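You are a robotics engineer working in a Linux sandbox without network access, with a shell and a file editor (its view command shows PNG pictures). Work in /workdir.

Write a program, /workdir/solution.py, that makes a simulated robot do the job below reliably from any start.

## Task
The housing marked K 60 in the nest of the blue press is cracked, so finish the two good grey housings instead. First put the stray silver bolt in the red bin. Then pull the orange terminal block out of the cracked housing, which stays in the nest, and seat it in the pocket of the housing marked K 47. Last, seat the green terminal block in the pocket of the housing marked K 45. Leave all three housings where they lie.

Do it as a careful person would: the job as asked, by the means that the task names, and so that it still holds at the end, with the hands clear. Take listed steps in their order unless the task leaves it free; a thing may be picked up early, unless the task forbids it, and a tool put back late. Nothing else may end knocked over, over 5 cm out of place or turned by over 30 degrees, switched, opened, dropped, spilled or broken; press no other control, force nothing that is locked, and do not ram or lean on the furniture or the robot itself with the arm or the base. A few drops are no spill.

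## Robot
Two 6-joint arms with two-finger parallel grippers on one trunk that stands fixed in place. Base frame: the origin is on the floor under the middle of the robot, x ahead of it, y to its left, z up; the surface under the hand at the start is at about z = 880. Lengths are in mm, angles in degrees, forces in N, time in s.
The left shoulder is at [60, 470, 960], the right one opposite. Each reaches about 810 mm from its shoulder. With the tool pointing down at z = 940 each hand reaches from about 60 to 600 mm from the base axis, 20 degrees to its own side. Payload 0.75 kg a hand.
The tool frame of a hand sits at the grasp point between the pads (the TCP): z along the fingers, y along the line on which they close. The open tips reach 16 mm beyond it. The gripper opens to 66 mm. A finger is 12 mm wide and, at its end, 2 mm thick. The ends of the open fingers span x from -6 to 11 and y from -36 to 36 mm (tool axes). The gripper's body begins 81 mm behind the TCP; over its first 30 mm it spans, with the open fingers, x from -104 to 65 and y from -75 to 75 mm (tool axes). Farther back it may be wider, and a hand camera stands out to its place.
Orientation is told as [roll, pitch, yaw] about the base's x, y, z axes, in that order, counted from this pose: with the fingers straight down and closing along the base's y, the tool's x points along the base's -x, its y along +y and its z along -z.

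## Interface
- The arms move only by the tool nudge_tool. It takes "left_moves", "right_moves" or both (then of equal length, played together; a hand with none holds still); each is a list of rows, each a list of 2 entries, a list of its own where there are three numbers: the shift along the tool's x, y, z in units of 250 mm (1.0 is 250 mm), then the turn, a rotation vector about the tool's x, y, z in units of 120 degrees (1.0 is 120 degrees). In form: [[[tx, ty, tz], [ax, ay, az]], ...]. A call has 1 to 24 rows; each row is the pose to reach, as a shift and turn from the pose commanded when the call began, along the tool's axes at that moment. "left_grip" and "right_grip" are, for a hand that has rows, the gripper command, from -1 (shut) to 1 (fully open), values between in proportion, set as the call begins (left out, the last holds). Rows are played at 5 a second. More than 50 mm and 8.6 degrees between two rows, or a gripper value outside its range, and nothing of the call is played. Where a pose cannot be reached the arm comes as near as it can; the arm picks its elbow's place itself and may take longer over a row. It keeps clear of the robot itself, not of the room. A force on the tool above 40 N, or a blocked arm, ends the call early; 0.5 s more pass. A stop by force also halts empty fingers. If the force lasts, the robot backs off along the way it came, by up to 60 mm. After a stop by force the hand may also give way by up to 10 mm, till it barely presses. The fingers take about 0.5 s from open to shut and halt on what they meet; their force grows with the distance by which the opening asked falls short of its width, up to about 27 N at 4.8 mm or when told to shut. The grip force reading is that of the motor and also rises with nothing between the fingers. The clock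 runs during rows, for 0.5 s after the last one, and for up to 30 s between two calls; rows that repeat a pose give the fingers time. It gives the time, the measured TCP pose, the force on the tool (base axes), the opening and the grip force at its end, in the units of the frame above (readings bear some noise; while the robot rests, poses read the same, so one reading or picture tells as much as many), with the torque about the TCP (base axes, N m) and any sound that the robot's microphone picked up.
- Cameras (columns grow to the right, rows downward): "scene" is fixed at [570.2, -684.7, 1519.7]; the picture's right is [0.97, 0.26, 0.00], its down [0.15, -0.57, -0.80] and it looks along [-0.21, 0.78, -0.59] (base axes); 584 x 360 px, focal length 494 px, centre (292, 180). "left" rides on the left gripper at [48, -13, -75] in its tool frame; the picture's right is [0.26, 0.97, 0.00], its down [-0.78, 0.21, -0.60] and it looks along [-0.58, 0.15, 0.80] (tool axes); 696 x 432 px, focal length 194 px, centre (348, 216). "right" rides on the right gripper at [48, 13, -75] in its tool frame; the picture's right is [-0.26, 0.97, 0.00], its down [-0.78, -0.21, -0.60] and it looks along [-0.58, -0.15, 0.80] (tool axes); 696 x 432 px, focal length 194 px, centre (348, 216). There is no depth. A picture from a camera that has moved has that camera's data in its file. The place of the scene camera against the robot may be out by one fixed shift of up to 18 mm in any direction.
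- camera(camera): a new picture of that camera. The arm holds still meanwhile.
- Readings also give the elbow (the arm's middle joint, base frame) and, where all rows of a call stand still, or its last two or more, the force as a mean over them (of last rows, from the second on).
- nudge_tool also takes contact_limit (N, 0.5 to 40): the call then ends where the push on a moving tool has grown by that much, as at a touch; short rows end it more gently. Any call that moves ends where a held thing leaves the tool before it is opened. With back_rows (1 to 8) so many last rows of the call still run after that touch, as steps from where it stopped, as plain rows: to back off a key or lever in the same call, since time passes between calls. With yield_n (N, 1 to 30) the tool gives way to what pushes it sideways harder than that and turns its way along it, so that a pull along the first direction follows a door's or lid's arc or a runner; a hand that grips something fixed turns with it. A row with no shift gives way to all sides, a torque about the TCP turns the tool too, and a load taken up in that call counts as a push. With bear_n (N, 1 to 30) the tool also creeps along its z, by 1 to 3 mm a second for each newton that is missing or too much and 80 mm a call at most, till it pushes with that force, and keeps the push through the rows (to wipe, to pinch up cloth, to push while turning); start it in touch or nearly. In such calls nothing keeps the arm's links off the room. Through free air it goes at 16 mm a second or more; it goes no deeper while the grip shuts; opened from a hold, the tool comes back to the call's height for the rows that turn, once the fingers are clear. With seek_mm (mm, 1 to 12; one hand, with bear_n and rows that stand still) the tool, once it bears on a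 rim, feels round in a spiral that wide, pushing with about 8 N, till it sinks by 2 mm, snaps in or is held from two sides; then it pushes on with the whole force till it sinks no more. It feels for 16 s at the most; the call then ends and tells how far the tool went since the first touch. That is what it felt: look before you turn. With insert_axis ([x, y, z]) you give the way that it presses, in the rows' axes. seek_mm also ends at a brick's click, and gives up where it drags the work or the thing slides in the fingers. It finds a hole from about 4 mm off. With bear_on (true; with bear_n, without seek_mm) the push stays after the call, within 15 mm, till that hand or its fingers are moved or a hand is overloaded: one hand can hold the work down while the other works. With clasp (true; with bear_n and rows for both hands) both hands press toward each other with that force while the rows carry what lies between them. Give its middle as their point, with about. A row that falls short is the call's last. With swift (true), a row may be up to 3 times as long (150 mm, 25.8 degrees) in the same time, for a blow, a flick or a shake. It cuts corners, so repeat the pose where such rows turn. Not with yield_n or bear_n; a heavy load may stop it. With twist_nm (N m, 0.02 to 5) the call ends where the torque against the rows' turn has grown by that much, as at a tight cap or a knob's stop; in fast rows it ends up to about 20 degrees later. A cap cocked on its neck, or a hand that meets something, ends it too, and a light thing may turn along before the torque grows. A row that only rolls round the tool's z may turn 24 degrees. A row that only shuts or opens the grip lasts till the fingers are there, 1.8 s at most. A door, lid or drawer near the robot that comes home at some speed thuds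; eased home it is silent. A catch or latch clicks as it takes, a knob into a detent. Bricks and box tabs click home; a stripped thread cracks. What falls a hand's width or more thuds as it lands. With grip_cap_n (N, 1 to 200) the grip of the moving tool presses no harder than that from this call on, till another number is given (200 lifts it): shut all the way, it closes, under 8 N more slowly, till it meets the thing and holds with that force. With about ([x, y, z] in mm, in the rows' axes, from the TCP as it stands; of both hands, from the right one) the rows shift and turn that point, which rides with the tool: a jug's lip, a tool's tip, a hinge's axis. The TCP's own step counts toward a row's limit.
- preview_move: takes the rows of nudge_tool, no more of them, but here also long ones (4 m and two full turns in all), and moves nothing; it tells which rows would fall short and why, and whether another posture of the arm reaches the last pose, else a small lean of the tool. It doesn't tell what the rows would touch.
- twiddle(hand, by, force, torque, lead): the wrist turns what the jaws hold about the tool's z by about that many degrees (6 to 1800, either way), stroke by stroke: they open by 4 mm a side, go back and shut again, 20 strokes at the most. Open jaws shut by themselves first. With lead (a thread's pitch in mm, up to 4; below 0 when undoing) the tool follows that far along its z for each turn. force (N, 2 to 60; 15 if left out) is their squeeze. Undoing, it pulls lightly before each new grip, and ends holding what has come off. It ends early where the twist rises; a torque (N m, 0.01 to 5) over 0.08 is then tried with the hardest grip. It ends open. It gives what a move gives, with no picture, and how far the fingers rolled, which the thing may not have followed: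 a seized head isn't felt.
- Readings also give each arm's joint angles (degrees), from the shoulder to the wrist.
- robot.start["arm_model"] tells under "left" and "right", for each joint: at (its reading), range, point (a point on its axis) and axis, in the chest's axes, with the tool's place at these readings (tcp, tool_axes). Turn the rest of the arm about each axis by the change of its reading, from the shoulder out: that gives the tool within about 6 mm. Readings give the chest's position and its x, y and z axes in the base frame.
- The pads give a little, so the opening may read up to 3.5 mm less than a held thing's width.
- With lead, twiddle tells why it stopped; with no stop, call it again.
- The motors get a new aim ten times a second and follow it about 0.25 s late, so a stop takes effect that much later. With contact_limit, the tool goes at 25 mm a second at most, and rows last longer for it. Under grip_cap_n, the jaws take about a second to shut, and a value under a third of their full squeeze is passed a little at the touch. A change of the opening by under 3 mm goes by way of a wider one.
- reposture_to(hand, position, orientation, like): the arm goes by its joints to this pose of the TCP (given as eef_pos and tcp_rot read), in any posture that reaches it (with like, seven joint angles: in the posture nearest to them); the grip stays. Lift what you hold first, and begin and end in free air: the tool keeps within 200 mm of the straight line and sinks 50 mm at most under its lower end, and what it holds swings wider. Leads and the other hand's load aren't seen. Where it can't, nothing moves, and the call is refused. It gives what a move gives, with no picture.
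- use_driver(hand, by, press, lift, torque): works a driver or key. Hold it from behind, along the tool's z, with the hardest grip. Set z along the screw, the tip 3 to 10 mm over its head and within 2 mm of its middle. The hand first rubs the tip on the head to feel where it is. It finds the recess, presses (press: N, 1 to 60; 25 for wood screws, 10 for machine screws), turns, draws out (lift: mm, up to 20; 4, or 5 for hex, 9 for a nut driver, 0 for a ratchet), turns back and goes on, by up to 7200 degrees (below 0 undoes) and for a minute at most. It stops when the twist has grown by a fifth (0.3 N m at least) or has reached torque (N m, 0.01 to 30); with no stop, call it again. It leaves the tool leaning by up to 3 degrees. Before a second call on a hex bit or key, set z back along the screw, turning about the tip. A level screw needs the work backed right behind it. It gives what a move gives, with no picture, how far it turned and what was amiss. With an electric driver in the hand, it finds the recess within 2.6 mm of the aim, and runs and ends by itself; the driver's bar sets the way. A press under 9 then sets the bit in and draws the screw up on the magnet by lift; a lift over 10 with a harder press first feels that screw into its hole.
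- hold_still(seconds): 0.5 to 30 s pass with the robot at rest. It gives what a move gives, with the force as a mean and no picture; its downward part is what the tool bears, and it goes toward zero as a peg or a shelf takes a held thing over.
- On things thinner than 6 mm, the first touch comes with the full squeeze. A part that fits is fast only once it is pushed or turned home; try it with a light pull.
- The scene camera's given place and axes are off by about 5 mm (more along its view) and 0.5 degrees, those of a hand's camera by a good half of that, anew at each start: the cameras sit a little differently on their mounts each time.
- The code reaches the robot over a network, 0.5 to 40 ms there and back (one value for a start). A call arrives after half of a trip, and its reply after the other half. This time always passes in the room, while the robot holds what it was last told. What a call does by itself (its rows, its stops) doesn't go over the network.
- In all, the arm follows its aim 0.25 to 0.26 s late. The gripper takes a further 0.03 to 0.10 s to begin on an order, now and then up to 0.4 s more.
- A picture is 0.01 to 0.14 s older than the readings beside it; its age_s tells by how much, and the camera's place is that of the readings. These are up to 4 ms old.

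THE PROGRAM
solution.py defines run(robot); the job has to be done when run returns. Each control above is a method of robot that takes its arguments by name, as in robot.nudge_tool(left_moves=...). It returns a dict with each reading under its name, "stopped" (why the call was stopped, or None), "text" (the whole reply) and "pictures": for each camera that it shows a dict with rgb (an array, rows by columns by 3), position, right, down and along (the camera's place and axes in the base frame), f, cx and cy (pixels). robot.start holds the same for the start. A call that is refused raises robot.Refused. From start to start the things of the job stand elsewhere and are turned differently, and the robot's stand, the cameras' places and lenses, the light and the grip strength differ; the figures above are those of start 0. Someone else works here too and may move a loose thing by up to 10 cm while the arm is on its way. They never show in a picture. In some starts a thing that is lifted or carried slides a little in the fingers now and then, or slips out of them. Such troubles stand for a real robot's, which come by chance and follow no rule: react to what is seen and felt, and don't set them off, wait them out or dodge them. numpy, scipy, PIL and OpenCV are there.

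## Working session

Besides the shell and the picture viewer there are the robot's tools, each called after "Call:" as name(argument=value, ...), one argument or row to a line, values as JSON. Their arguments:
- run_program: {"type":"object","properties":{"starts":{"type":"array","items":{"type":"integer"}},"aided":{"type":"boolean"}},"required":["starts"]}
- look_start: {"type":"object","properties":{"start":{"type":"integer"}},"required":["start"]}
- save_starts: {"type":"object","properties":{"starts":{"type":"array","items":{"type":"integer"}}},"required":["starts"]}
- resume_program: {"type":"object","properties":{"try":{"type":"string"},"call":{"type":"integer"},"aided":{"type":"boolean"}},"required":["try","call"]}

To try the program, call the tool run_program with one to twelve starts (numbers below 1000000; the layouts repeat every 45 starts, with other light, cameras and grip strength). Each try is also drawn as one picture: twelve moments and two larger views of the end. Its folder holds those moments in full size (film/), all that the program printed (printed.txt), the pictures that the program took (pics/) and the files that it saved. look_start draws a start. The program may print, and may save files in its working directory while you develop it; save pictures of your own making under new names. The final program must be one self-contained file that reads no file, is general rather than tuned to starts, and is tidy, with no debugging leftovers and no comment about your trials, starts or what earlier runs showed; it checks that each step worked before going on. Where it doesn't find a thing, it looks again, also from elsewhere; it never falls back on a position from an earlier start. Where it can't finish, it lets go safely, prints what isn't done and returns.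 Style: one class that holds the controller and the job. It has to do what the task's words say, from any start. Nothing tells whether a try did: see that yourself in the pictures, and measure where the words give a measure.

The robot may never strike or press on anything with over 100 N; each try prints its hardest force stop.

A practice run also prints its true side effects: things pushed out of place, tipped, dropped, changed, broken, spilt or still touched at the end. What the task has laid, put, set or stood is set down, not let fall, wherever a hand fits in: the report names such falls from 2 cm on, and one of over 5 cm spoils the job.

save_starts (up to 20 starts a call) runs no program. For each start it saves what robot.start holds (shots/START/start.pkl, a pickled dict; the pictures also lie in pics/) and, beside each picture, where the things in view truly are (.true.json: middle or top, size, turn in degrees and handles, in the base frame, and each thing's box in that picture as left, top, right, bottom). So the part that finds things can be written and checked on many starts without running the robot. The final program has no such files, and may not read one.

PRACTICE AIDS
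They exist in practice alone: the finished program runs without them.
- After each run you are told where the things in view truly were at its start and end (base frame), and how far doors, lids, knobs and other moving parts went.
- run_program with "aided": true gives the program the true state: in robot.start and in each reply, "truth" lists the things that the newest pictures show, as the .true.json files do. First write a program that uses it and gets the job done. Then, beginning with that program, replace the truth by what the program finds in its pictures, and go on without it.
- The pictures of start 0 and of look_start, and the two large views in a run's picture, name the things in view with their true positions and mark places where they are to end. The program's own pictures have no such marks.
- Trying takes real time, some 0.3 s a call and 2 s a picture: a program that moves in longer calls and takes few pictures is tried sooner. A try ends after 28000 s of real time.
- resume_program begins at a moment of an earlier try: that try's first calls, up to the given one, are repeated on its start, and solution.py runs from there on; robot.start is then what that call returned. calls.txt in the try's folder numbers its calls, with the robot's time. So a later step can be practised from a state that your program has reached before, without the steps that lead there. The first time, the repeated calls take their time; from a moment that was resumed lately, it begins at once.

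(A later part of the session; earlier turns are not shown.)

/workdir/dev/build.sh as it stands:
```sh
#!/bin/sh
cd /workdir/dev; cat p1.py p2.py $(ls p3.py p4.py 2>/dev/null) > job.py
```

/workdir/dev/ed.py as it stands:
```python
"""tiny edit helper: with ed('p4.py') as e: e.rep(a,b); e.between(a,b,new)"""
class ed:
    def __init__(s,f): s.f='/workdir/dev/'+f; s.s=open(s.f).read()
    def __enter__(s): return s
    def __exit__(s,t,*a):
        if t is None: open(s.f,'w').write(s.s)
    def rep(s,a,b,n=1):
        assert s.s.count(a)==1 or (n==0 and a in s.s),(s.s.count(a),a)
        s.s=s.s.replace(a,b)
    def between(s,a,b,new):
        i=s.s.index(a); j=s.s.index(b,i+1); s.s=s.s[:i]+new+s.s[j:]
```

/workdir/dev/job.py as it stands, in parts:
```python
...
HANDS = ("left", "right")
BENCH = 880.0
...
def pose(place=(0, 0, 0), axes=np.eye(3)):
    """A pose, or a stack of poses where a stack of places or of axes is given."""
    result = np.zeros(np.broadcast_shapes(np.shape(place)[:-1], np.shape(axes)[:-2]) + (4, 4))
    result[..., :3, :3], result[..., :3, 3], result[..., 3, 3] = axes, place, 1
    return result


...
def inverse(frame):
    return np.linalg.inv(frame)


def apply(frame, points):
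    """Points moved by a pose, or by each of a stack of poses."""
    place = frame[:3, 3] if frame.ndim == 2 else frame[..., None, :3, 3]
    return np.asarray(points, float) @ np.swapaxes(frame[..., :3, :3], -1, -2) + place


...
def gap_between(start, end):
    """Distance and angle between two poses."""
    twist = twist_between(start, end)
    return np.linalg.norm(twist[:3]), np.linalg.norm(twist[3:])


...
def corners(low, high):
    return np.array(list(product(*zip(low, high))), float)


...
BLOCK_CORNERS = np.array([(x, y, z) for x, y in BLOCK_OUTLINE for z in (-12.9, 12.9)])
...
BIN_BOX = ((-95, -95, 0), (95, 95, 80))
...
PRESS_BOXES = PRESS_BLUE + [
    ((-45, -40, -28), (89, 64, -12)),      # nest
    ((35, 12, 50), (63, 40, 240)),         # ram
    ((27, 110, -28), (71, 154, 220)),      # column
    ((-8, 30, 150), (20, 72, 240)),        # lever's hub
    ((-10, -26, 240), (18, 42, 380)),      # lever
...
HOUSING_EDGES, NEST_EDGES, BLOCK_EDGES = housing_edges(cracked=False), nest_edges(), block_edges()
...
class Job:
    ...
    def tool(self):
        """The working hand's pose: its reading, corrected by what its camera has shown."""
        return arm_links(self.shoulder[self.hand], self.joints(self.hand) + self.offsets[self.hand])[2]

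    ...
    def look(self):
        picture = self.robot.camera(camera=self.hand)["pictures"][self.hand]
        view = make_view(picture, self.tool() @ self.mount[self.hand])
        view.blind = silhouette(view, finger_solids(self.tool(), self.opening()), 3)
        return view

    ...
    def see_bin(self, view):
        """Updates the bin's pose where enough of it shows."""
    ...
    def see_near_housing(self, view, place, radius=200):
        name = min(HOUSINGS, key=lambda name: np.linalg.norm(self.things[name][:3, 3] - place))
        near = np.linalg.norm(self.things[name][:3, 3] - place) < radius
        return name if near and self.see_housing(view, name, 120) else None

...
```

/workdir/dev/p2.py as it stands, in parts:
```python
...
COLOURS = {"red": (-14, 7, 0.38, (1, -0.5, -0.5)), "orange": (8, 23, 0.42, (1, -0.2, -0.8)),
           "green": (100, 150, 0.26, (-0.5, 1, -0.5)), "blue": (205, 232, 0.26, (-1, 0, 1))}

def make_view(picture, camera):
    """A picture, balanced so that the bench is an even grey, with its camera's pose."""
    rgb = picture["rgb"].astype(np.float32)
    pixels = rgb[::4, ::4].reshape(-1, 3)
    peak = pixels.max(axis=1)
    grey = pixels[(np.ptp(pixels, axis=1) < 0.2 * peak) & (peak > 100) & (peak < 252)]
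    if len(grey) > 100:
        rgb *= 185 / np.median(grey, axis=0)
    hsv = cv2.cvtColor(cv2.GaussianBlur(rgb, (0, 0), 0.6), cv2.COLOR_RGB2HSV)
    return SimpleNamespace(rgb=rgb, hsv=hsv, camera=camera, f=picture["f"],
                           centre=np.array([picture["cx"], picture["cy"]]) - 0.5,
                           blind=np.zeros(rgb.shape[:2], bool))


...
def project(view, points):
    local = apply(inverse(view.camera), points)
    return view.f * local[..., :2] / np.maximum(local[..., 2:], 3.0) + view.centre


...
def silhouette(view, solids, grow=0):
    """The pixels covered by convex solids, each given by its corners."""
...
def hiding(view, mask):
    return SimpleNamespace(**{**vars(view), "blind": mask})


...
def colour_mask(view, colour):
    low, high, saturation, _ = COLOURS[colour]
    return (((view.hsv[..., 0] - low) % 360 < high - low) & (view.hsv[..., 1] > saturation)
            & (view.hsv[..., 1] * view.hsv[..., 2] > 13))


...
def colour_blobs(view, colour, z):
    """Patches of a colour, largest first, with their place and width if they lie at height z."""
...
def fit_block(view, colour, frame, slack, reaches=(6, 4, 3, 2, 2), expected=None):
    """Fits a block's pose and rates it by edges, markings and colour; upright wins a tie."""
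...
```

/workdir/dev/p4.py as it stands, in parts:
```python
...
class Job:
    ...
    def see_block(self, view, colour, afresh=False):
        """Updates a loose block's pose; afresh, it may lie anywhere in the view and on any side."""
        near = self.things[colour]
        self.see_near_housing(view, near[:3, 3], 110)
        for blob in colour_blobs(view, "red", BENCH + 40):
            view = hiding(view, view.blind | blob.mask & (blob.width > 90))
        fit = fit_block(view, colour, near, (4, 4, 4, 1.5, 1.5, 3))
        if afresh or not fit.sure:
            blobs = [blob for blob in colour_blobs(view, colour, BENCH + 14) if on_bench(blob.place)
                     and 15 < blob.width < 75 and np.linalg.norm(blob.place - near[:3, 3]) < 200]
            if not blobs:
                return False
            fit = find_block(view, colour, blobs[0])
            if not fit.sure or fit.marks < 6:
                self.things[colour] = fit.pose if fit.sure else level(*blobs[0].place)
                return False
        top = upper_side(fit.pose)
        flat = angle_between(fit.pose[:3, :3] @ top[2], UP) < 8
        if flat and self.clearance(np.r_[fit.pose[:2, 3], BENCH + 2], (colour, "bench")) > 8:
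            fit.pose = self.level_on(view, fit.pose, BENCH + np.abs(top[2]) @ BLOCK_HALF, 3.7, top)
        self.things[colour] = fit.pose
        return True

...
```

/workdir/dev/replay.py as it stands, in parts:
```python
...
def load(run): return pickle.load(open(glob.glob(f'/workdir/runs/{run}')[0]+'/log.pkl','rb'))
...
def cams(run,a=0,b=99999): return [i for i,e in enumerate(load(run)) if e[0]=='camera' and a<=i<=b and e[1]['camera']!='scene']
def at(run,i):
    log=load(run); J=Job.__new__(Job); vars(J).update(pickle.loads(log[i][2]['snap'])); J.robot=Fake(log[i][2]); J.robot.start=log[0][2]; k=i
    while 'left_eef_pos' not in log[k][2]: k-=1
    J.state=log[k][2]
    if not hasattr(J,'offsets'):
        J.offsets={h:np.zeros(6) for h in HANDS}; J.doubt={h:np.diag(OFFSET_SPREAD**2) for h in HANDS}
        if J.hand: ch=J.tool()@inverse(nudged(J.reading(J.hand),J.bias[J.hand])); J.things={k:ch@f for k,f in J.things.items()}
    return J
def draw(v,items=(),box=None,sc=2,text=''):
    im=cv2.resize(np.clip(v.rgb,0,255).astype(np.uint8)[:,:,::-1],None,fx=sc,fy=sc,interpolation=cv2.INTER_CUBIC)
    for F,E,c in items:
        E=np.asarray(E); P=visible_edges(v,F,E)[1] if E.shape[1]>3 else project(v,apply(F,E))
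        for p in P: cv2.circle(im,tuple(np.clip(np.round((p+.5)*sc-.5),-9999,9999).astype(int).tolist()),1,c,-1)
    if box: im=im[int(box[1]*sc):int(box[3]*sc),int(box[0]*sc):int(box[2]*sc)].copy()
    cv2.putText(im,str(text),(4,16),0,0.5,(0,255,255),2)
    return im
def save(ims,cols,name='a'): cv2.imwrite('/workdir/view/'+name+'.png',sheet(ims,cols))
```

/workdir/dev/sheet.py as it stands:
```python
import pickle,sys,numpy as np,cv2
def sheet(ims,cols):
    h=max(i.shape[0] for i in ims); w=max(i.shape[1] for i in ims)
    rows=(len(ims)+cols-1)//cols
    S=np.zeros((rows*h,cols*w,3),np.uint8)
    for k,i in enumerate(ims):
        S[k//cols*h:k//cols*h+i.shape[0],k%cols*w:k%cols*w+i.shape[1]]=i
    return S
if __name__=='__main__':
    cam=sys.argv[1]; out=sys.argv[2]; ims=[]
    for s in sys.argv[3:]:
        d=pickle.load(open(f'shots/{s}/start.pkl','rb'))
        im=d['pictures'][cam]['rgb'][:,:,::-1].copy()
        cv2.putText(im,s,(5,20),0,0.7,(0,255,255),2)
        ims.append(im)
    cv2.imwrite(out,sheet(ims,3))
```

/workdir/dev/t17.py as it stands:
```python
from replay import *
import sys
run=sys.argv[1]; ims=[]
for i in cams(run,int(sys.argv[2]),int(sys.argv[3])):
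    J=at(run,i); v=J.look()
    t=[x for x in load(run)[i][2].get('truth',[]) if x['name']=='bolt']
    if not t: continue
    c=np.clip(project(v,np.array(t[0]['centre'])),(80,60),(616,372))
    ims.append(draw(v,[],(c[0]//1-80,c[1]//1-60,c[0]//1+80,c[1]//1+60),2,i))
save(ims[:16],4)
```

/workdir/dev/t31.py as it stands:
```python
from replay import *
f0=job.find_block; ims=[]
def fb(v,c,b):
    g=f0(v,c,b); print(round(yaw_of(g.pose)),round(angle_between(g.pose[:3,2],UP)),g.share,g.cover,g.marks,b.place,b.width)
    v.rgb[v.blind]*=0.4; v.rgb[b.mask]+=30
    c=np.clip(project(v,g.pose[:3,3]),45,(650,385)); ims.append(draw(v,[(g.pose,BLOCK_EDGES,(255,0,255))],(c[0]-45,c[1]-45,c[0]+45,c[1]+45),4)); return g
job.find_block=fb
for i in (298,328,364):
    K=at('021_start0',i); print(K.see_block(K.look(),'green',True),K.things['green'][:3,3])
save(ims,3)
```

View /workdir/view/a.png

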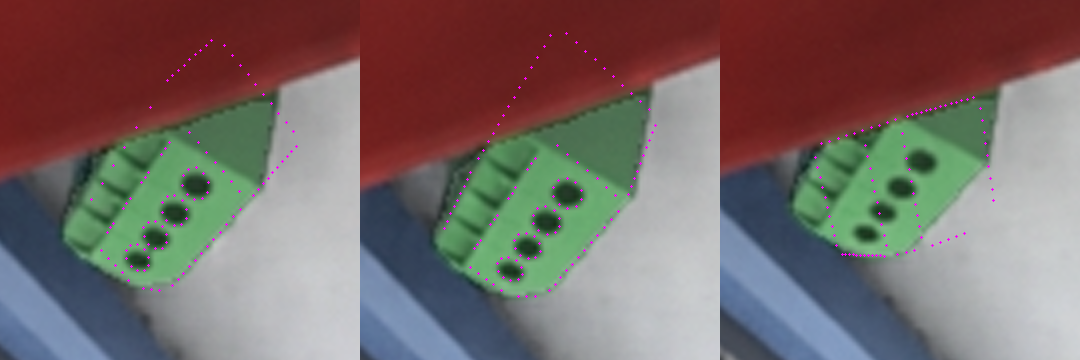

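```bash
cd /workdir/dev; cat > /tmp/e.py <<'E'
from ed import ed
with ed('p4.py') as e:
    e.rep('''        for blob in colour_blobs(view, "red", BENCH + 40):
            view = hiding(view, view.blind | blob.mask & (blob.width > 90))
''','''        by_bin = silhouette(view, [apply(self.things["bin"], corners(*BIN_BOX))], 25)
        view = hiding(view, view.blind | by_bin & colour_mask(view, "red"))
''')
E
PYTHONPATH=. python /tmp/e.py; sh build.sh; python t31.py
```

```text
-59 3 0.7252747252747253 0.8818760856977418 22.4 [629.33  73.62 894.  ] 30.194608836096723
True [624.75  73.66 890.62]
-60 9 0.6947368421052632 0.888646288209607 22.4 [626.62  74.73 894.  ] 31.085274910749437
True [628.37  71.91 886.89]
-59 6 0.6091954022988506 0.8714887640449438 16.4 [630.16  71.95 894.  ] 28.379156481781582
True [625.84  73.06 889.99]
```

Call:
run_program(
  starts=[7,10,13,14,16,17,19],
  aided=true,
)

```text
start 7: the program ran to its end; ended at 246 s after 179 calls; force stops 0; side effects: none; picture: runs/023_start7/film.png
truly, at the start (base frame, mm): bolt middle [424.0, -210.0, 899.0], turned -118.0 degrees; red reject bin middle [382.0, -51.0, 920.0], turned 17.0 degrees; terminal block middle [658.0, -78.0, 931.0], turned -90.0 degrees; K 47 pocket top [418.0, -259.0, 888.0], turned -90.0 degrees; terminal block middle [532.0, 263.0, 893.0], turned -34.0 degrees; K 45 pocket top [423.0, 143.0, 888.0], turned 45.0 degrees; switch housing middle [430.0, -281.0, 892.0], turned -90.0 degrees; switch housing middle [430.0, 167.0, 892.0], turned 45.0 degrees; press ram middle [684.0, -127.0, 1074.0], slid to -0.0 (shut -1.0, open 52.0); press lever middle [679.0, -82.0, 1196.0], turned to -0.0 degrees (shut 0.0, open 70.0); cracked housing middle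 [670.0, -100.0, 922.0], turned -90.0 degrees
truly, at the end (base frame, mm): bolt middle [447.0, -64.0, 892.0], turned -164.0 degrees; red reject bin middle [461.0, -56.0, 920.0], turned 16.0 degrees; terminal block middle [419.0, -258.0, 901.0], turned -90.0 degrees; K 47 pocket top [418.0, -259.0, 888.0], turned -90.0 degrees; terminal block middle [421.0, 145.0, 901.0], turned 45.0 degrees; K 45 pocket top [421.0, 145.0, 888.0], turned 45.0 degrees; switch housing middle [430.0, -281.0, 892.0], turned -90.0 degrees; test fixture clamp middle [638.0, -563.0, 1064.0], turned to 0.0 degrees (shut 90.0, open 0.0); switch housing middle [428.0, 169.0, 892.0], turned 45.0 degrees; test fixture tilting table middle [693.0, -537.0, 1010.0], turned to 0.0 degrees (shut 0.0, open 65.0)
truly, parts that move: press ram slides from -1 (shut) to 52 (open) mm: -0 at the start, -0 to -0 on the way, -0 at the end; press lever turns from 0 (shut) to 70 (open) degrees: -0 at the start, -0 to -0 on the way, -0 at the end; test fixture tilting table turns from 0 (shut) to 65 (open) degrees: 0 at the start, 0 to 0 on the way, 0 at the end; marking die slides from 0 (shut) to 11 (open) mm: -0 at the start, -0 to -0 on the way, -0 at the end; test fixture clamp spindle slides from 0 (shut) to 8 (open) mm: 0 at the start, 0 to 0 on the way, 0 at the end; test fixture clamp turns from 90 (shut) to 0 (open) degrees: 0 at the start, 0 to 0 on the way, 0 at the end
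The job is done.

start 10: the program ran to its end; ended at 230 s after 173 calls; force stops 0; side effects: none; picture: runs/023_start10/film.png
truly, at the start (base frame, mm): bolt middle [424.0, -160.0, 899.0], turned -118.0 degrees; red reject bin middle [306.0, -37.0, 920.0], turned -168.0 degrees; terminal block middle [658.0, -28.0, 931.0], turned -90.0 degrees; K 47 pocket top [418.0, -209.0, 888.0], turned -90.0 degrees; terminal block middle [622.0, 104.0, 893.0], turned -96.0 degrees; K 45 pocket top [380.0, 237.0, 888.0], turned 48.0 degrees; switch housing middle [386.0, 261.0, 892.0], turned 48.0 degrees; switch housing middle [430.0, -231.0, 892.0], turned -90.0 degrees; press lever middle [679.0, -32.0, 1196.0], turned to -0.0 degrees (shut 0.0, open 70.0); press ram middle [684.0, -77.0, 1074.0], slid to -0.0 (shut -1.0, open 52.0)
truly, at the end (base frame, mm): bolt middle [368.0, -19.0, 892.0], turned -105.0 degrees; red reject bin middle [388.0, -9.0, 920.0], turned -167.0 degrees; terminal block middle [416.0, -210.0, 901.0], turned -90.0 degrees; K 47 pocket top [415.0, -210.0, 888.0], turned -90.0 degrees; terminal block middle [379.0, 238.0, 901.0], turned 48.0 degrees; K 45 pocket top [378.0, 239.0, 888.0], turned 48.0 degrees; switch housing middle [384.0, 263.0, 892.0], turned 48.0 degrees; test fixture clamp middle [638.0, -513.0, 1064.0], turned to 0.0 degrees (shut 90.0, open 0.0); switch housing middle [427.0, -232.0, 892.0], turned -90.0 degrees; test fixture tilting table middle [693.0, -487.0, 1010.0], turned to 0.0 degrees (shut 0.0, open 65.0)
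truly, parts that move: press lever turns from 0 (shut) to 70 (open) degrees: -0 at the start, -0 to -0 on the way, -0 at the end; press ram slides from -1 (shut) to 52 (open) mm: -0 at the start, -0 to -0 on the way, -0 at the end; test fixture tilting table turns from 0 (shut) to 65 (open) degrees: 0 at the start, 0 to 0 on the way, 0 at the end; marking die slides from 0 (shut) to 11 (open) mm: -0 at the start, -0 to -0 on the way, -0 at the end; test fixture clamp spindle slides from 0 (shut) to 8 (open) mm: 0 at the start, 0 to 0 on the way, 0 at the end; test fixture clamp turns from 90 (shut) to 0 (open) degrees: 0 at the start, 0 to 0 on the way, 0 at the end
The job is done.

start 13: the program ran to its end; ended at 661 s after 272 calls; force stops 0; side effects: none; picture: runs/023_start13/film.png
truly, at the start (base frame, mm): bolt middle [424.0, -260.0, 899.0], turned -118.0 degrees; red reject bin middle [351.0, -98.0, 920.0], turned -89.0 degrees; terminal block middle [658.0, -128.0, 931.0], turned -90.0 degrees; K 47 pocket top [418.0, -309.0, 888.0], turned -90.0 degrees; terminal block middle [480.0, 17.0, 893.0], turned 77.0 degrees; K 45 pocket top [308.0, 100.0, 888.0], turned -39.0 degrees; switch housing middle [430.0, -331.0, 892.0], turned -90.0 degrees; press lever middle [679.0, -132.0, 1196.0], turned to -0.0 degrees (shut 0.0, open 70.0); switch housing middle [333.0, 95.0, 892.0], turned -39.0 degrees; press ram middle [684.0, -177.0, 1074.0], slid to -0.0 (shut -1.0, open 52.0)
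truly, at the end (base frame, mm): bolt middle [424.0, -260.0, 899.0], turned -118.0 degrees; red reject bin middle [310.0, -127.0, 920.0], turned -89.0 degrees; terminal block middle [658.0, -128.0, 931.0], turned -90.0 degrees; K 47 pocket top [418.0, -309.0, 888.0], turned -90.0 degrees; terminal block middle [480.0, 17.0, 893.0], turned 77.0 degrees; K 45 pocket top [308.0, 100.0, 888.0], turned -39.0 degrees; switch housing middle [430.0, -331.0, 892.0], turned -90.0 degrees; test fixture clamp middle [638.0, -613.0, 1064.0], turned to 0.0 degrees (shut 90.0, open 0.0); test fixture tilting table middle [693.0, -587.0, 1010.0], turned to 0.0 degrees (shut 0.0, open 65.0); switch housing middle [333.0, 95.0, 892.0], turned -39.0 degrees
truly, parts that move: press lever turns from 0 (shut) to 70 (open) degrees: -0 at the start, -0 to -0 on the way, -0 at the end; press ram slides from -1 (shut) to 52 (open) mm: -0 at the start, -0 to -0 on the way, -0 at the end; test fixture clamp turns from 90 (shut) to 0 (open) degrees: 0 at the start, 0 to 0 on the way, 0 at the end; test fixture tilting table turns from 0 (shut) to 65 (open) degrees: 0 at the start, 0 to 0 on the way, 0 at the end; marking die slides from 0 (shut) to 11 (open) mm: -0 at the start, -0 to -0 on the way, -0 at the end
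Setback: the bolt is not to be seen
Setback: the bolt is not to be seen
Not done: putting the bolt in the red bin; pulling the orange block out of K 60; seating the orange block in K 47; seating the green block in K 45

start 14: the program ran to its end; ended at 326 s after 252 calls; force stops 0; side effects: none; picture: runs/023_start14/film.png
truly, at the start (base frame, mm): bolt middle [424.0, -160.0, 899.0], turned -118.0 degrees; red reject bin middle [421.0, -18.0, 920.0], turned 1.0 degrees; terminal block middle [658.0, -28.0, 931.0], turned -90.0 degrees; K 47 pocket top [418.0, -209.0, 888.0], turned -90.0 degrees; terminal block middle [553.0, 76.0, 893.0], turned 118.0 degrees; K 45 pocket top [440.0, 277.0, 888.0], turned -8.0 degrees; switch housing middle [430.0, -231.0, 892.0], turned -90.0 degrees; switch housing middle [463.0, 286.0, 892.0], turned -8.0 degrees; press lever middle [679.0, -32.0, 1196.0], turned to -0.0 degrees (shut 0.0, open 70.0); press ram middle [684.0, -77.0, 1074.0], slid to -0.0 (shut -1.0, open 52.0)
truly, at the end (base frame, mm): bolt middle [418.0, -24.0, 892.0], turned -117.0 degrees; red reject bin middle [420.0, -19.0, 920.0], turned 0.0 degrees; terminal block middle [422.0, -206.0, 901.0], turned -91.0 degrees; K 47 pocket top [422.0, -207.0, 888.0], turned -91.0 degrees; terminal block middle [375.0, 182.0, 893.0], turned 1.0 degrees; K 45 pocket top [440.0, 277.0, 888.0], turned -8.0 degrees; test fixture clamp middle [638.0, -513.0, 1064.0], turned to 0.0 degrees (shut 90.0, open 0.0); switch housing middle [463.0, 286.0, 892.0], turned -8.0 degrees; switch housing middle [434.0, -229.0, 892.0], turned -91.0 degrees; test fixture tilting table middle [693.0, -487.0, 1010.0], turned to 0.0 degrees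 (shut 0.0, open 65.0)
truly, parts that move: press lever turns from 0 (shut) to 70 (open) degrees: -0 at the start, -0 to -0 on the way, -0 at the end; press ram slides from -1 (shut) to 52 (open) mm: -0 at the start, -0 to -0 on the way, -0 at the end; test fixture tilting table turns from 0 (shut) to 65 (open) degrees: 0 at the start, 0 to 0 on the way, 0 at the end; marking die slides from 0 (shut) to 11 (open) mm: -0 at the start, -0 to -0 on the way, -0 at the end; test fixture clamp spindle slides from 0 (shut) to 8 (open) mm: 0 at the start, 0 to 0 on the way, 0 at the end; test fixture clamp turns from 90 (shut) to 0 (open) degrees: 0 at the start, 0 to 0 on the way, 0 at the end
Setback: K 45: block and pocket are not both in sight
Setback: K 45: block and pocket are not both in sight
Setback: K 45: block and pocket are not both in sight
Setback: K 45: block and pocket are not both in sight
Setback: K 45: block and pocket are not both in sight
Setback: K 45: block and pocket are not both in sight
Setback: K 45: block and pocket are not both in sight
Setback: K 45: block and pocket are not both in sight
Setback: K 45: block and pocket are not both in sight
Setback: K 45: block and pocket are not both in sight
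Setback: K 45: block and pocket are not both in sight
Setback: K 45: block and pocket are not both in sight
Setback: K 45: block and pocket are not both in sight
Setback: K 45: block and pocket are not both in sight
Setback: K 45: block and pocket are not both in sight
Setback: K 45: block and pocket are not both in sight
Setback: K 45: block and pocket are not both in sight
Setback: K 45: block and pocket are not both in sight
Setback: K 45: block and pocket are not both in sight
Setback: K 45: block and pocket are not both in sight
Not done: seating the green block in K 45

start 16: the program ran to its end; ended at 358 s after 240 calls; force stops 0; side effects: none; picture: runs/023_start16/film.png
truly, at the start (base frame, mm): bolt middle [424.0, -210.0, 899.0], turned -118.0 degrees; red reject bin middle [425.0, -70.0, 920.0], turned -89.0 degrees; terminal block middle [658.0, -78.0, 931.0], turned -90.0 degrees; K 47 pocket top [418.0, -259.0, 888.0], turned -90.0 degrees; terminal block middle [626.0, 109.0, 893.0], turned 87.0 degrees; K 45 pocket top [347.0, 156.0, 888.0], turned -151.0 degrees; switch housing middle [334.0, 135.0, 892.0], turned -151.0 degrees; switch housing middle [430.0, -281.0, 892.0], turned -90.0 degrees; press ram middle [684.0, -127.0, 1074.0], slid to -0.0 (shut -1.0, open 52.0); press lever middle [679.0, -82.0, 1196.0], turned to -0.0 degrees (shut 0.0, open 70.0); cracked housing middle [670.0, -100.0, 922.0], turned -90.0 degrees
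truly, at the end (base frame, mm): bolt middle [489.0, -37.0, 892.0], turned -86.0 degrees; red reject bin middle [489.0, -31.0, 920.0], turned -91.0 degrees; terminal block middle [421.0, -258.0, 901.0], turned -90.0 degrees; K 47 pocket top [421.0, -259.0, 888.0], turned -90.0 degrees; terminal block middle [346.0, 160.0, 901.0], turned -150.0 degrees; K 45 pocket top [346.0, 160.0, 888.0], turned -150.0 degrees; switch housing middle [433.0, -281.0, 892.0], turned -90.0 degrees; test fixture clamp middle [638.0, -563.0, 1064.0], turned to 0.0 degrees (shut 90.0, open 0.0); test fixture tilting table middle [693.0, -537.0, 1010.0], turned to 0.0 degrees (shut 0.0, open 65.0); switch housing middle [333.0, 139.0, 892.0], turned -150.0 degrees
truly, parts that move: press ram slides from -1 (shut) to 52 (open) mm: -0 at the start, -0 to -0 on the way, -0 at the end; press lever turns from 0 (shut) to 70 (open) degrees: -0 at the start, -0 to -0 on the way, -0 at the end; test fixture clamp turns from 90 (shut) to 0 (open) degrees: 0 at the start, 0 to 0 on the way, 0 at the end; test fixture tilting table turns from 0 (shut) to 65 (open) degrees: 0 at the start, 0 to 0 on the way, 0 at the end; marking die slides from 0 (shut) to 11 (open) mm: -0 at the start, -0 to -0 on the way, -0 at the end; test fixture clamp spindle slides from 0 (shut) to 8 (open) mm: 0 at the start, 0 to 0 on the way, 0 at the end
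Setback: bolt: not where it was
The job is done.

start 17: the program ran to its end; ended at 204 s after 149 calls; force stops 0; side effects: none; picture: runs/023_start17/film.png
truly, at the start (base frame, mm): bolt middle [424.0, -160.0, 899.0], turned -118.0 degrees; red reject bin middle [387.0, -17.0, 920.0], turned -89.0 degrees; terminal block middle [658.0, -28.0, 931.0], turned -90.0 degrees; K 47 pocket top [418.0, -209.0, 888.0], turned -90.0 degrees; terminal block middle [527.0, 257.0, 893.0], turned 5.0 degrees; K 45 pocket top [343.0, 198.0, 888.0], turned -105.0 degrees; switch housing middle [349.0, 174.0, 892.0], turned -105.0 degrees; switch housing middle [430.0, -231.0, 892.0], turned -90.0 degrees; press lever middle [679.0, -32.0, 1196.0], turned to -0.0 degrees (shut 0.0, open 70.0); press ram middle [684.0, -77.0, 1074.0], slid to -0.0 (shut -1.0, open 52.0)
truly, at the end (base frame, mm): bolt middle [321.0, -18.0, 892.0], turned -112.0 degrees; red reject bin middle [328.0, 0.0, 920.0], turned -88.0 degrees; terminal block middle [418.0, -209.0, 901.0], turned -90.0 degrees; K 47 pocket top [417.0, -210.0, 888.0], turned -90.0 degrees; terminal block middle [341.0, 199.0, 901.0], turned -105.0 degrees; K 45 pocket top [340.0, 199.0, 888.0], turned -105.0 degrees; test fixture clamp middle [638.0, -513.0, 1064.0], turned to 0.0 degrees (shut 90.0, open 0.0); switch housing middle [429.0, -232.0, 892.0], turned -90.0 degrees; switch housing middle [346.0, 175.0, 892.0], turned -105.0 degrees; test fixture tilting table middle [693.0, -487.0, 1010.0], turned to 0.0 degrees (shut 0.0, open 65.0)
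truly, parts that move: press lever turns from 0 (shut) to 70 (open) degrees: -0 at the start, -0 to -0 on the way, -0 at the end; press ram slides from -1 (shut) to 52 (open) mm: -0 at the start, -0 to -0 on the way, -0 at the end; test fixture clamp turns from 90 (shut) to 0 (open) degrees: 0 at the start, 0 to 0 on the way, 0 at the end; test fixture tilting table turns from 0 (shut) to 65 (open) degrees: 0 at the start, 0 to 0 on the way, 0 at the end; marking die slides from 0 (shut) to 11 (open) mm: -0 at the start, -0 to -0 on the way, -0 at the end; test fixture clamp spindle slides from 0 (shut) to 8 (open) mm: 0 at the start, 0 to 0 on the way, 0 at the end
The job is done.

start 19: the program ran to its end; ended at 208 s after 147 calls; force stops 0; side effects: none; picture: runs/023_start19/film.png
truly, at the start (base frame, mm): bolt middle [424.0, -160.0, 899.0], turned -118.0 degrees; red reject bin middle [306.0, -22.0, 920.0], turned 90.0 degrees; terminal block middle [658.0, -28.0, 931.0], turned -90.0 degrees; K 47 pocket top [418.0, -209.0, 888.0], turned -90.0 degrees; terminal block middle [656.0, 175.0, 893.0], turned 84.0 degrees; K 45 pocket top [346.0, 259.0, 888.0], turned 21.0 degrees; switch housing middle [362.0, 278.0, 892.0], turned 21.0 degrees; switch housing middle [430.0, -231.0, 892.0], turned -90.0 degrees; press lever middle [679.0, -32.0, 1196.0], turned to -0.0 degrees (shut 0.0, open 70.0); press ram middle [684.0, -77.0, 1074.0], slid to -0.0 (shut -1.0, open 52.0)
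truly, at the end (base frame, mm): bolt middle [371.0, -26.0, 892.0], turned -117.0 degrees; red reject bin middle [374.0, 0.0, 920.0], turned 91.0 degrees; terminal block middle [421.0, -209.0, 901.0], turned -90.0 degrees; K 47 pocket top [421.0, -209.0, 888.0], turned -90.0 degrees; terminal block middle [345.0, 257.0, 901.0], turned 20.0 degrees; K 45 pocket top [344.0, 257.0, 888.0], turned 20.0 degrees; switch housing middle [361.0, 276.0, 892.0], turned 20.0 degrees; test fixture clamp middle [638.0, -513.0, 1064.0], turned to 0.0 degrees (shut 90.0, open 0.0); switch housing middle [433.0, -231.0, 892.0], turned -90.0 degrees; test fixture tilting table middle [693.0, -487.0, 1010.0], turned to 0.0 degrees (shut 0.0, open 65.0)
truly, parts that move: press lever turns from 0 (shut) to 70 (open) degrees: -0 at the start, -0 to -0 on the way, -0 at the end; press ram slides from -1 (shut) to 52 (open) mm: -0 at the start, -0 to -0 on the way, -0 at the end; test fixture clamp turns from 90 (shut) to 0 (open) degrees: 0 at the start, 0 to 0 on the way, 0 at the end; test fixture tilting table turns from 0 (shut) to 65 (open) degrees: 0 at the start, 0 to 0 on the way, 0 at the end; marking die slides from 0 (shut) to 11 (open) mm: -0 at the start, -0 to -0 on the way, -0 at the end
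The job is done.
```

```bash
cd /workdir/dev; ./sm 023_start13 | head; ./tr 023_start13 1 45 | head -50; ./tr 023_start14 190 205 | head -30; ./sm 023_start16 | head -30
```

```text
 1 TRUE bolt [ 424 -260 899 -118 64]
 1 TRUE terminal block [480 17 893 77 0]
 1 TRUE switch housing [333 95 892 -39 0]
 26 TRUE red reject bin [ 310 -127 920 -89 0]
157 XX find_stray_bolt the bolt is not to be seen
270 XX find_stray_bolt the bolt is not to be seen
272 cpu 85 
 1 TRUE bolt [ 424 -260 899 -118 64]
 1 TRUE terminal block [480 17 893 77 0]
 1 TRUE switch housing [333 95 892 -39 0]
 1 > park t=0
 1 > park t=0
 2 travel <313 470 1126.2 y180 t180> err [-0.7 0.2 1.4] q [ 0 -8 85 0 102 0]
 2 > park t=2
 3 travel <313 -470 1126.2 y180 t180> err [-0.6 1.3 -0.4] q [ 0 -8 86 0 102 0]
 4 > park t=6
 5 travel <344 68 1011.0 y120 t180> err [-1.8 1. -1.2] q [-55 39 49 0 92 5]
 6 name_housing <323 86 900.0 y-39 t0> -> [-11.4 17.4 0.1]
 6 > park t=14
 7 travel <313 470 1126.2 y180 t180> err [-1. -0.8 -0.6] q [ 0 -8 86 -2 101 0]
 8 travel <438 -348 1011.0 y-165 t180> err [-2.3 0.2 -2.4] q [18 19 79 0 82 3]
 9 name_housing <435 -323 900.0 y-89 t0> -> [-7. 12.3 0.4]
 9 > bin_bolt t=23
 9 > find_stray_bolt t=23
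 10 travel <430 -309 1011.0 y-150 t180> err [ 1.8 -1.8 -0.8] q [23 21 77 1 85 -7]
 12 travel <429 -314 1011.0 y120 t180> err [ 0.8 -1.1 0.4] q [23 20 78 1 85 83]
 15 travel <426 -308 1011.0 y-60 t180> err [-0.6 -0.9 0.5] q [ 24 19 78 1 85 -96]
 16 find_bolt -> ([ 431.5 -262.3 899.2 57.1 -12.7],0.39)
 16 > park t=36
 17 travel <313 -470 1126.2 y180 t180> err [-1.2 1.7 -1.5] q [ 0 -8 86 1 104 1]
 18 travel <313 101 1011.0 y120 t180> err [ 1.1 -3.2 -1. ] q [-56 30 64 -3 86 4]
 20 travel <314 105 1011.0 y-150 t180> err [ 3.1 3. -0.3] q [-55 28 66 -2 86 -85]
 23 travel <309 102 1011.0 y30 t180> err [ 0.8 -0.1 -1.7] q [-56 29 65 -2 86 94]
 24 find_bolt -> ([480.7 27.7 901.6 216.6 28.2],0.27)
 25 travel <459 50 1011.2 y135 t165> err [-0.2 0.6 0.4] q [-47 49 32 -2 83 -1]
 26 TRUE red reject bin [ 310 -127 920 -89 0]
 26 see_housing False <311 104 899.9 y-39 t0> [0.00 0 0]
 27 travel <481 60 1010.4 y90 t150> err [ 0.9 0.7 -2.7] q [-36 47 41 -27 75 56]
 28 see_housing False <311 104 899.9 y-39 t0> [0.29 19 -5]
 29 travel <448 28 1010.4 y180 t150> err [-0.8 -1.2 2.1] q [-57 49 37 22 77 -58]
 30 see_housing False <311 104 899.9 y-39 t0> [0.00 0 0]
 30 find_bolt -> ([501.1 14.8 900.1 77.7 0.9],0.17)
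 30 > park t=70
 31 travel <313 470 1126.2 y180 t180> err [-1.4 0.3 -0.1] q [ 0 -8 86 -3 101 0]
 32 travel <523 -329 1011.0 y-165 t180> err [ 2.6 0.8 -0.9] q [17 38 51 1 93 2]
 34 travel <518 -327 1011.0 y-60 t180> err [ 0.7 -0.3 0.1] q [ 17 36 53 1 93 -103]
 36 travel <512 -345 1011.2 y-120 t165> err [ 0.3 -0.4 -0.7] q [ 11 26 70 12 76 -51]
 37 find_bolt -> ([ 430.3 -259.3 898.5 233. 17.1],0.35)
 38 travel <433 -258 1011.0 y-150 t180> err [-0. 0.6 -1.7] q [30 25 71 1 86 1]
 40 travel <432 -262 1011.0 y120 t180> err [ 0.3 -2.8 0.5] q [29 25 71 1 87 90]
 43 travel <429 -257 1011.0 y-60 t180> err [-0.3 -0. 1.3] q [ 30 24 71 1 86 -89]
 44 find_bolt -> ([ 429.5 -262.1 898.6 60. -7.9],0.50)
 45 travel <432 -261 1011.0 y-150 t180> err [ 0.6 -0.4 0.1] q [29 25 70 1 87 1]
190 > seat green K 45 t=245
190 > insert K 45 t=245
191 travel <493 267 973.9 y172 t160> err [ 1.1 -0.2 1.7] q [-23 53 33 -3 113 -18]
192 see_held_block False [ 1.5 0. 19.8 -0. 159.8 -0.7] [0.78 87 23]
192 XX misfit K 45: block and pocket are not both in sight
193 > seat green K 45 t=249
193 > insert K 45 t=249
194 travel <492 267 973.9 y172 t160> err [ 0.2 -0.3 0.8] q [-23 53 34 -3 112 -18]
195 see_held_block False [ 1.5 0. 19.8 -0. 159.8 -0.7] [0.77 85 24]
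195 XX misfit K 45: block and pocket are not both in sight
196 > seat green K 45 t=252
196 > insert K 45 t=252
197 travel <493 267 973.9 y172 t160> err [-0.8 0.1 0. ] q [-23 53 34 -3 112 -18]
198 see_held_block True [ 1.4 0. 19.7 -0. 159.5 -0.8] [0.78 87 28]
198 misfit K 45 130 -> [47.5 6. 55.1 0.2 -0.2 0.2]
199 travel <444 268 946.9 y172 t159> err [-1.5 1.8 0.1] q [-25 42 59 -4 99 -18]
200 see_held_block False [ 1.4 0. 19.7 -0. 159.5 -0.8] [0.76 84 24]
200 see_housing False <436 269 900.0 y-8 t0> [0.62 16 3]
200 XX misfit K 45: block and pocket are not both in sight
201 > seat green K 45 t=257
201 > insert K 45 t=257
202 travel <493 267 973.9 y172 t159> err [ 0.9 -0.5 0.8] q [-23 53 33 -4 112 -18]
203 see_held_block False [ 1.4 0. 19.7 -0. 159.5 -0.8] [0.78 87 26]
203 XX misfit K 45: block and pocket are not both in sight
204 > seat green K 45 t=261
204 > insert K 45 t=261
205 travel <492 267 973.9 y172 t160> err [ 0.9 0.8 -0.4] q [-23 54 33 -3 113 -18]
 1 TRUE bolt [ 424 -210 899 -118 64]
 1 TRUE terminal block [626 109 893 87 0]
 1 TRUE switch housing [ 430 -281 892 -90 0]
 17 > pick bolt (bolt) t=40
 19 TRUE red reject bin [482 -30 920 -90 0]
 21 XX pick bolt: not where it was
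 57 > pick bolt (bolt) t=130
 79 TRUE bolt [483 -35 892 -88 60]
 79 > pull_orange t=159
 83 > pick orange (orange,K 60) t=169
 83 > slide_bin [-86.9 -23.3 0. ] t=169
 83 > pick bin () t=169
103 TRUE bolt [401 -60 892 -87 60]
103 TRUE red reject bin [400 -54 920 -90 0]
120 > set_down [ 59.9 -470.1 960.3] t=207
130 TRUE terminal block [ 519 -405 893 -166 0]
130 > pick orange (orange) t=228
146 > insert K 47 t=243
169 TRUE terminal block [ 421 -258 901 -90 0]
169 TRUE switch housing [ 433 -281 892 -90 0]
169 > slide_bin [85.4 23.8 0. ] t=265
169 > pick bin () t=265
189 TRUE bolt [489 -37 892 -86 60]
189 TRUE red reject bin [489 -31 920 -91 0]
192 > pick green (green) t=297
208 > insert K 45 t=314
238 TRUE terminal block [ 346 160 901 -150 0]
238 TRUE switch housing [ 333 139 892 -150 0]
240 cpu 32 
```

```bash
cd /workdir/dev; python t17.py 023_start13 11 45; cp ../view/a.png ../view/b.png; cat > t32.py <<'E'
from replay import *
import sys
ims=[]
for a in sys.argv[1:]:
    run,i=a.split(':'); J=at(run,int(i)); v=J.look(); col=J.held.name
    f=fit_block(v,col,J.tool()@J.held.pose,(3,3,3,4,4,4)); print(a,f.share,f.cover,f.marks)
    c=project(v,f.pose[:3,3])//1; box=(c[0]-70,c[1]-60,c[0]+70,c[1]+60)
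    ims.append(draw(v,[(f.pose,BLOCK_EDGES,(255,0,255))],box,2,a))
    s=silhouette(v,[apply(f.pose,BLOCK_CORNERS)])&~v.blind; m=colour_mask(v,col); print(np.percentile(v.hsv[s&~m],[10,50,90],axis=0).T.round(2).tolist())
    v.rgb[m]=(0,0,255); v.rgb[v.blind]*=.3; ims.append(draw(v,[],box,2,a))
save(ims,4)
E
python t32.py 023_start14:192 023_start14:200 022_start7:61
```

```text
023_start14:192 0.8690476190476191 0.7144435238884286 28.222208404541014
[[150.89, 155.79, 214.76], [0.16, 0.38, 0.43], [85.87, 142.05, 198.78]]
023_start14:200 0.7976190476190477 0.7204865910975947 26.35563507080078
[[151.1, 156.34, 213.65], [0.17, 0.37, 0.42], [83.16, 136.98, 186.94]]
022_start7:61 0.6461538461538462 0.9131213613972234 10.041905975341798
[[3.23, 10.04, 355.77], [0.09, 0.36, 0.97], [15.65, 59.59, 111.85]]
```

View /workdir/view/a.png

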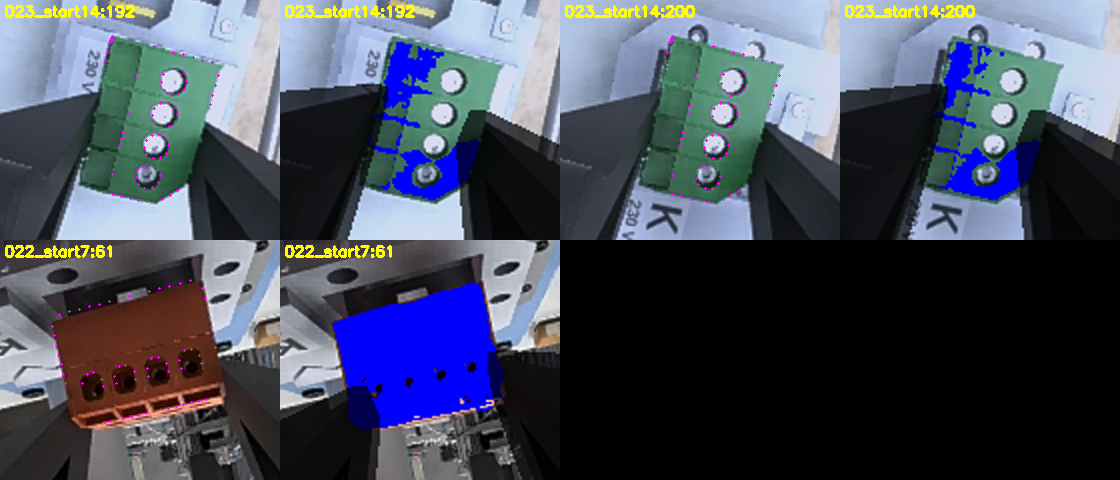

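View /workdir/view/b.png

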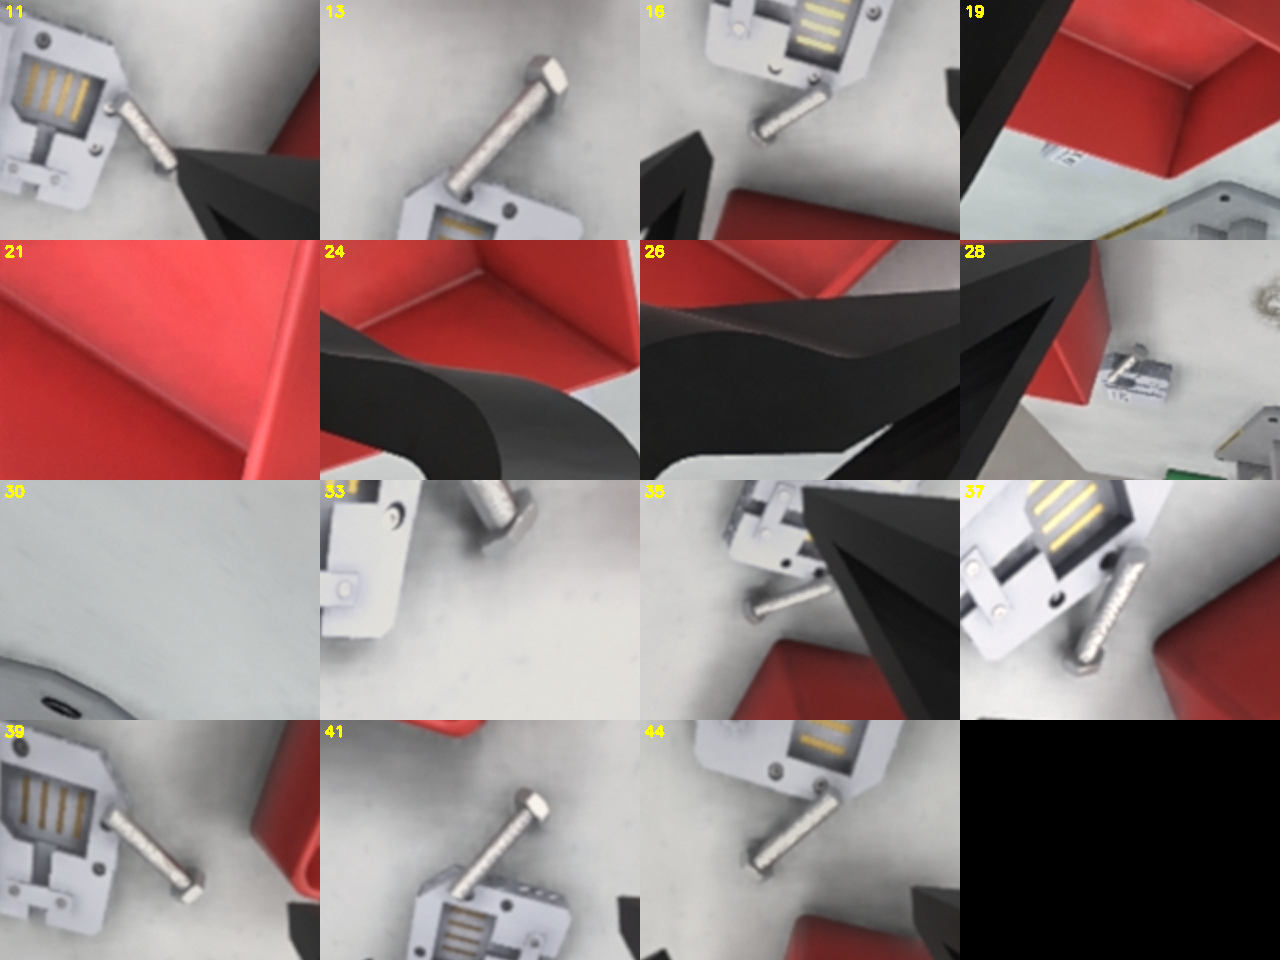

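```bash
cd /workdir/dev; cat > t33.py <<'E'
from replay import *
for run in ('023_start14','023_start13','022_start2'):
  for hand in HANDS:
    R=[]
    for i in cams(run):
        p=load(run)[i][2]['pictures'].get(hand)
        if p is None: continue
        rgb=cv2.imdecode(p['rgb'],1).astype(np.float32); px=rgb[::4,::4].reshape(-1,3); pk=px.max(1)
        g=np.median(px[(np.ptp(px,axis=1)<0.2*pk)&(pk>100)&(pk<252)],axis=0)
        J=at(run,i); v=J.look(); m=cv2.erode(np.uint8(v.blind),np.ones((15,15),np.uint8))>0; f=rgb[m].mean(0)
        R.append([i,g[1],100*g[0]/g[1],100*g[2]/g[1],f[1],100*f[0]/f[1],100*f[2]/f[1]])
    R=np.array(R); print(run,hand); print(np.percentile(R[:,1:],[0,10,50,90,100],axis=0).T.round().astype(int).tolist())
    if run=='023_start14' and hand=='left': print(R[[0,1,2,3,10,15,20,25,30]].round().astype(int))
J=at('023_start14',192); p=load('023_start14')[192][2]['pictures']['left']; cv2.imwrite('../view/a.png',cv2.imdecode(p['rgb'],1)[...,::-1])
E
python t33.py; grep -h find_bolt ../runs/0{19,20,21,22,23}_*/trace.txt /dev/null | wc -l; for r in ../runs/0{19,20,21,22,23}_*; do echo $r $(grep -h "find_bolt" $r/trace.txt | head -24| sed 's/.*(\[ *\([-0-9]*\)[.0-9]* *\([-0-9]*\).*\],\(.*\))/\1,\2:\3/'); done
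```

```text
023_start14 left
[[108, 143, 216, 219, 220], [93, 93, 100, 102, 103], [91, 91, 92, 106, 108], [57, 60, 89, 93, 95], [94, 95, 95, 102, 106], [101, 102, 103, 105, 106]]
[[  8 207 100  94  59 100 105]
 [119 165  93 107  57  99 106]
 [121 192  96 104  57  95 106]
 [124 110  94 106  70  96 105]
 [142 194  93 106  89  97 104]
 [154 201  93 106  81 105 104]
 [166 217 102  91  88  95 103]
 [181 219 102  91  90  95 103]
 [195 219 101  91  91  95 103]]
023_start14 right
[[125, 146, 160, 171, 181], [96, 96, 97, 98, 100], [102, 104, 105, 106, 108], [35, 39, 45, 50, 55], [98, 98, 100, 108, 112], [103, 104, 105, 106, 107]]
023_start13 left
[[111, 164, 187, 208, 214], [94, 95, 102, 106, 107], [90, 91, 96, 106, 108], [41, 47, 52, 57, 61], [96, 96, 98, 102, 110], [100, 101, 105, 105, 107]]
023_start13 right
[[116, 153, 204, 221, 223], [98, 99, 99, 101, 104], [99, 101, 103, 104, 105], [42, 44, 50, 59, 61], [101, 102, 104, 108, 109], [98, 100, 102, 103, 103]]
022_start2 left
[[154, 164, 209, 222, 227], [95, 95, 96, 100, 100], [97, 99, 100, 100, 101], [35, 39, 52, 67, 69], [96, 97, 106, 112, 117], [95, 95, 98, 99, 99]]
022_start2 right
[[125, 164, 198, 213, 220], [98, 98, 99, 101, 104], [97, 100, 100, 102, 102], [39, 46, 52, 61, 71], [100, 101, 104, 119, 122], [98, 98, 99, 100, 102]]
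367
../runs/019_start0 409,-176:0.77
../runs/019_start12 423,-163:0.79
../runs/019_start21 411,-173:0.74 506,-119:0.19 438,-181:0.19 288,-62:0.23 484,120:0.30 614,340:0.20 681,371:0.25 700,376:0.27 492,-129:0.23 410,-191:0.19 415,-191:0.20 505,-123:0.31 403,-146:0.18 511,-94:0.19 351,-95:0.15 528,121:0.46 541,268:0.18 537,129:0.40 427,48:0.25 494,245:0.28 517,247:0.28 658,355:0.22 685,354:0.26 307,-79:0.31
../runs/019_start9 422,-55:0.80
../runs/020_start1 421,-276:0.84
../runs/020_start18 428,-157:0.66
../runs/020_start21 410,-173:0.73
../runs/020_start23 417,-158:0.73
../runs/020_start28 414,-202:0.83
../runs/020_start4 413,-156:0.50
../runs/021_start0 409,-175:0.78 410,-173:0.81 412,-173:0.78 343,-162:0.59
../runs/021_start11 425,-71:0.85
../runs/021_start15 421,-263:0.63
../runs/021_start18 426,-158:0.62
../runs/021_start26 421,-267:0.90
../runs/021_start4 413,-157:0.56
../runs/021_start6 382,-162:0.80 384,-159:0.77
../runs/022_start0 409,-176:0.75 410,-164:0.83
../runs/022_start2 423,-159:0.75 512,-143:0.46 512,-145:0.71
../runs/022_start26 422,-269:0.91
../runs/022_start5 420,-267:0.81
../runs/022_start6 382,-162:0.81
../runs/022_start7 420,-209:0.81
../runs/023_start10 432,-169:0.56
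../runs/023_start13 431,-262:0.39 480,27:0.27 501,14:0.17 430,-259:0.35 429,-262:0.50 429,-262:0.45 430,-261:0.44 440,-243:0.30 233,-269:0.17 345,51:0.18 219,-26:0.24 225,-101:0.32 212,-65:0.23 595,247:0.17 480,20:0.25 423,321:0.21 376,275:0.33 502,296:0.29 494,325:0.23 588,308:0.23 643,307:0.21 429,-262:0.40 482,27:0.20 427,-257:0.33
../runs/023_start14 429,-170:0.68
../runs/023_start16 423,-205:0.72 419,-204:0.47 419,-206:0.52 419,-208:0.49 418,-208:0.49 418,-206:0.59
../runs/023_start17 424,-158:0.64
../runs/023_start19 426,-174:0.75
../runs/023_start7 419,-209:0.78
```

View /workdir/view/a.png

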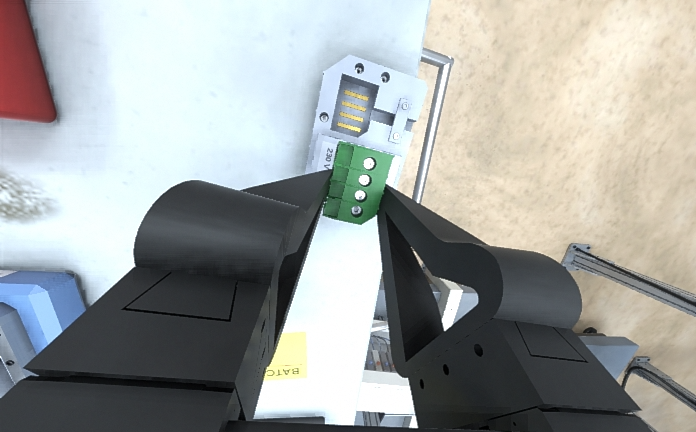

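```bash
cd /workdir/dev; cat > /tmp/e.py <<'E'
from ed import ed
with ed('p2.py') as e:
    e.rep('''        rgb *= 185 / np.median(grey, axis=0)
''','''        coolness = grey[:, 2] / grey[:, 0]
        rgb *= 185 / np.median(grey[coolness > np.percentile(coolness, 80) - 0.09], axis=0)
''')
    e.rep('balanced so that the bench is an even grey,','balanced so that the bench (not the beige floor) is grey,')
    e.rep('"green": (100, 150,','"green": (95, 165,')
E
PYTHONPATH=. python /tmp/e.py; sh build.sh; cat > t34.py <<'E'
"""dataset of view triples given to find_bolt"""
from replay import *
import os
D=[]
for run in sorted(os.listdir('../runs')):
    if run<'013' or not os.path.exists(f'../runs/{run}/trace.txt'): continue
    ends=[int(l.split()[0]) for l in open(f'../runs/{run}/trace.txt') if 'find_bolt' in l][:26]
    for e in ends:
        cs=cams(run,0,e)[-3:]; views=[]; anch=[]
        try: J=at(run,cs[0])
        except Exception as x: print(run,x); continue
        for i in cs:
            J=at(run,i); v=J.look(); place=J.tool()[:3,3]*(1,1,0)+(0,0,900)
            n=J.see_near_housing(v,place); J.see_bin(v)
            press = silhouette(v, [apply(J.things["press"], corners(*box)) for box in PRESS_BOXES], 5)
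            views.append(hiding(v,v.blind|press)); anch.append((n,J.things.get(n)))
        for v,(n,f) in zip(views,anch):
            if n and gap_between(f,J.things[n])[0]<12: v.camera=J.things[n]@inverse(f)@v.camera
            v.rgb=v.rgb.astype(np.float16); del v.hsv
        T=[x for i in cs for x in load(run)[i][2].get('truth') or [] if x['name']=='bolt']
        D.append(dict(run=run,e=e,views=views,true=T[-1] if T else None,place=place))
pickle.dump(D,open('/tmp/bolts.pkl','wb')); print(len(D))
E
time python t34.py
```

```text
94
real	0m34.697s
user	0m31.893s
sys	0m2.592s
```

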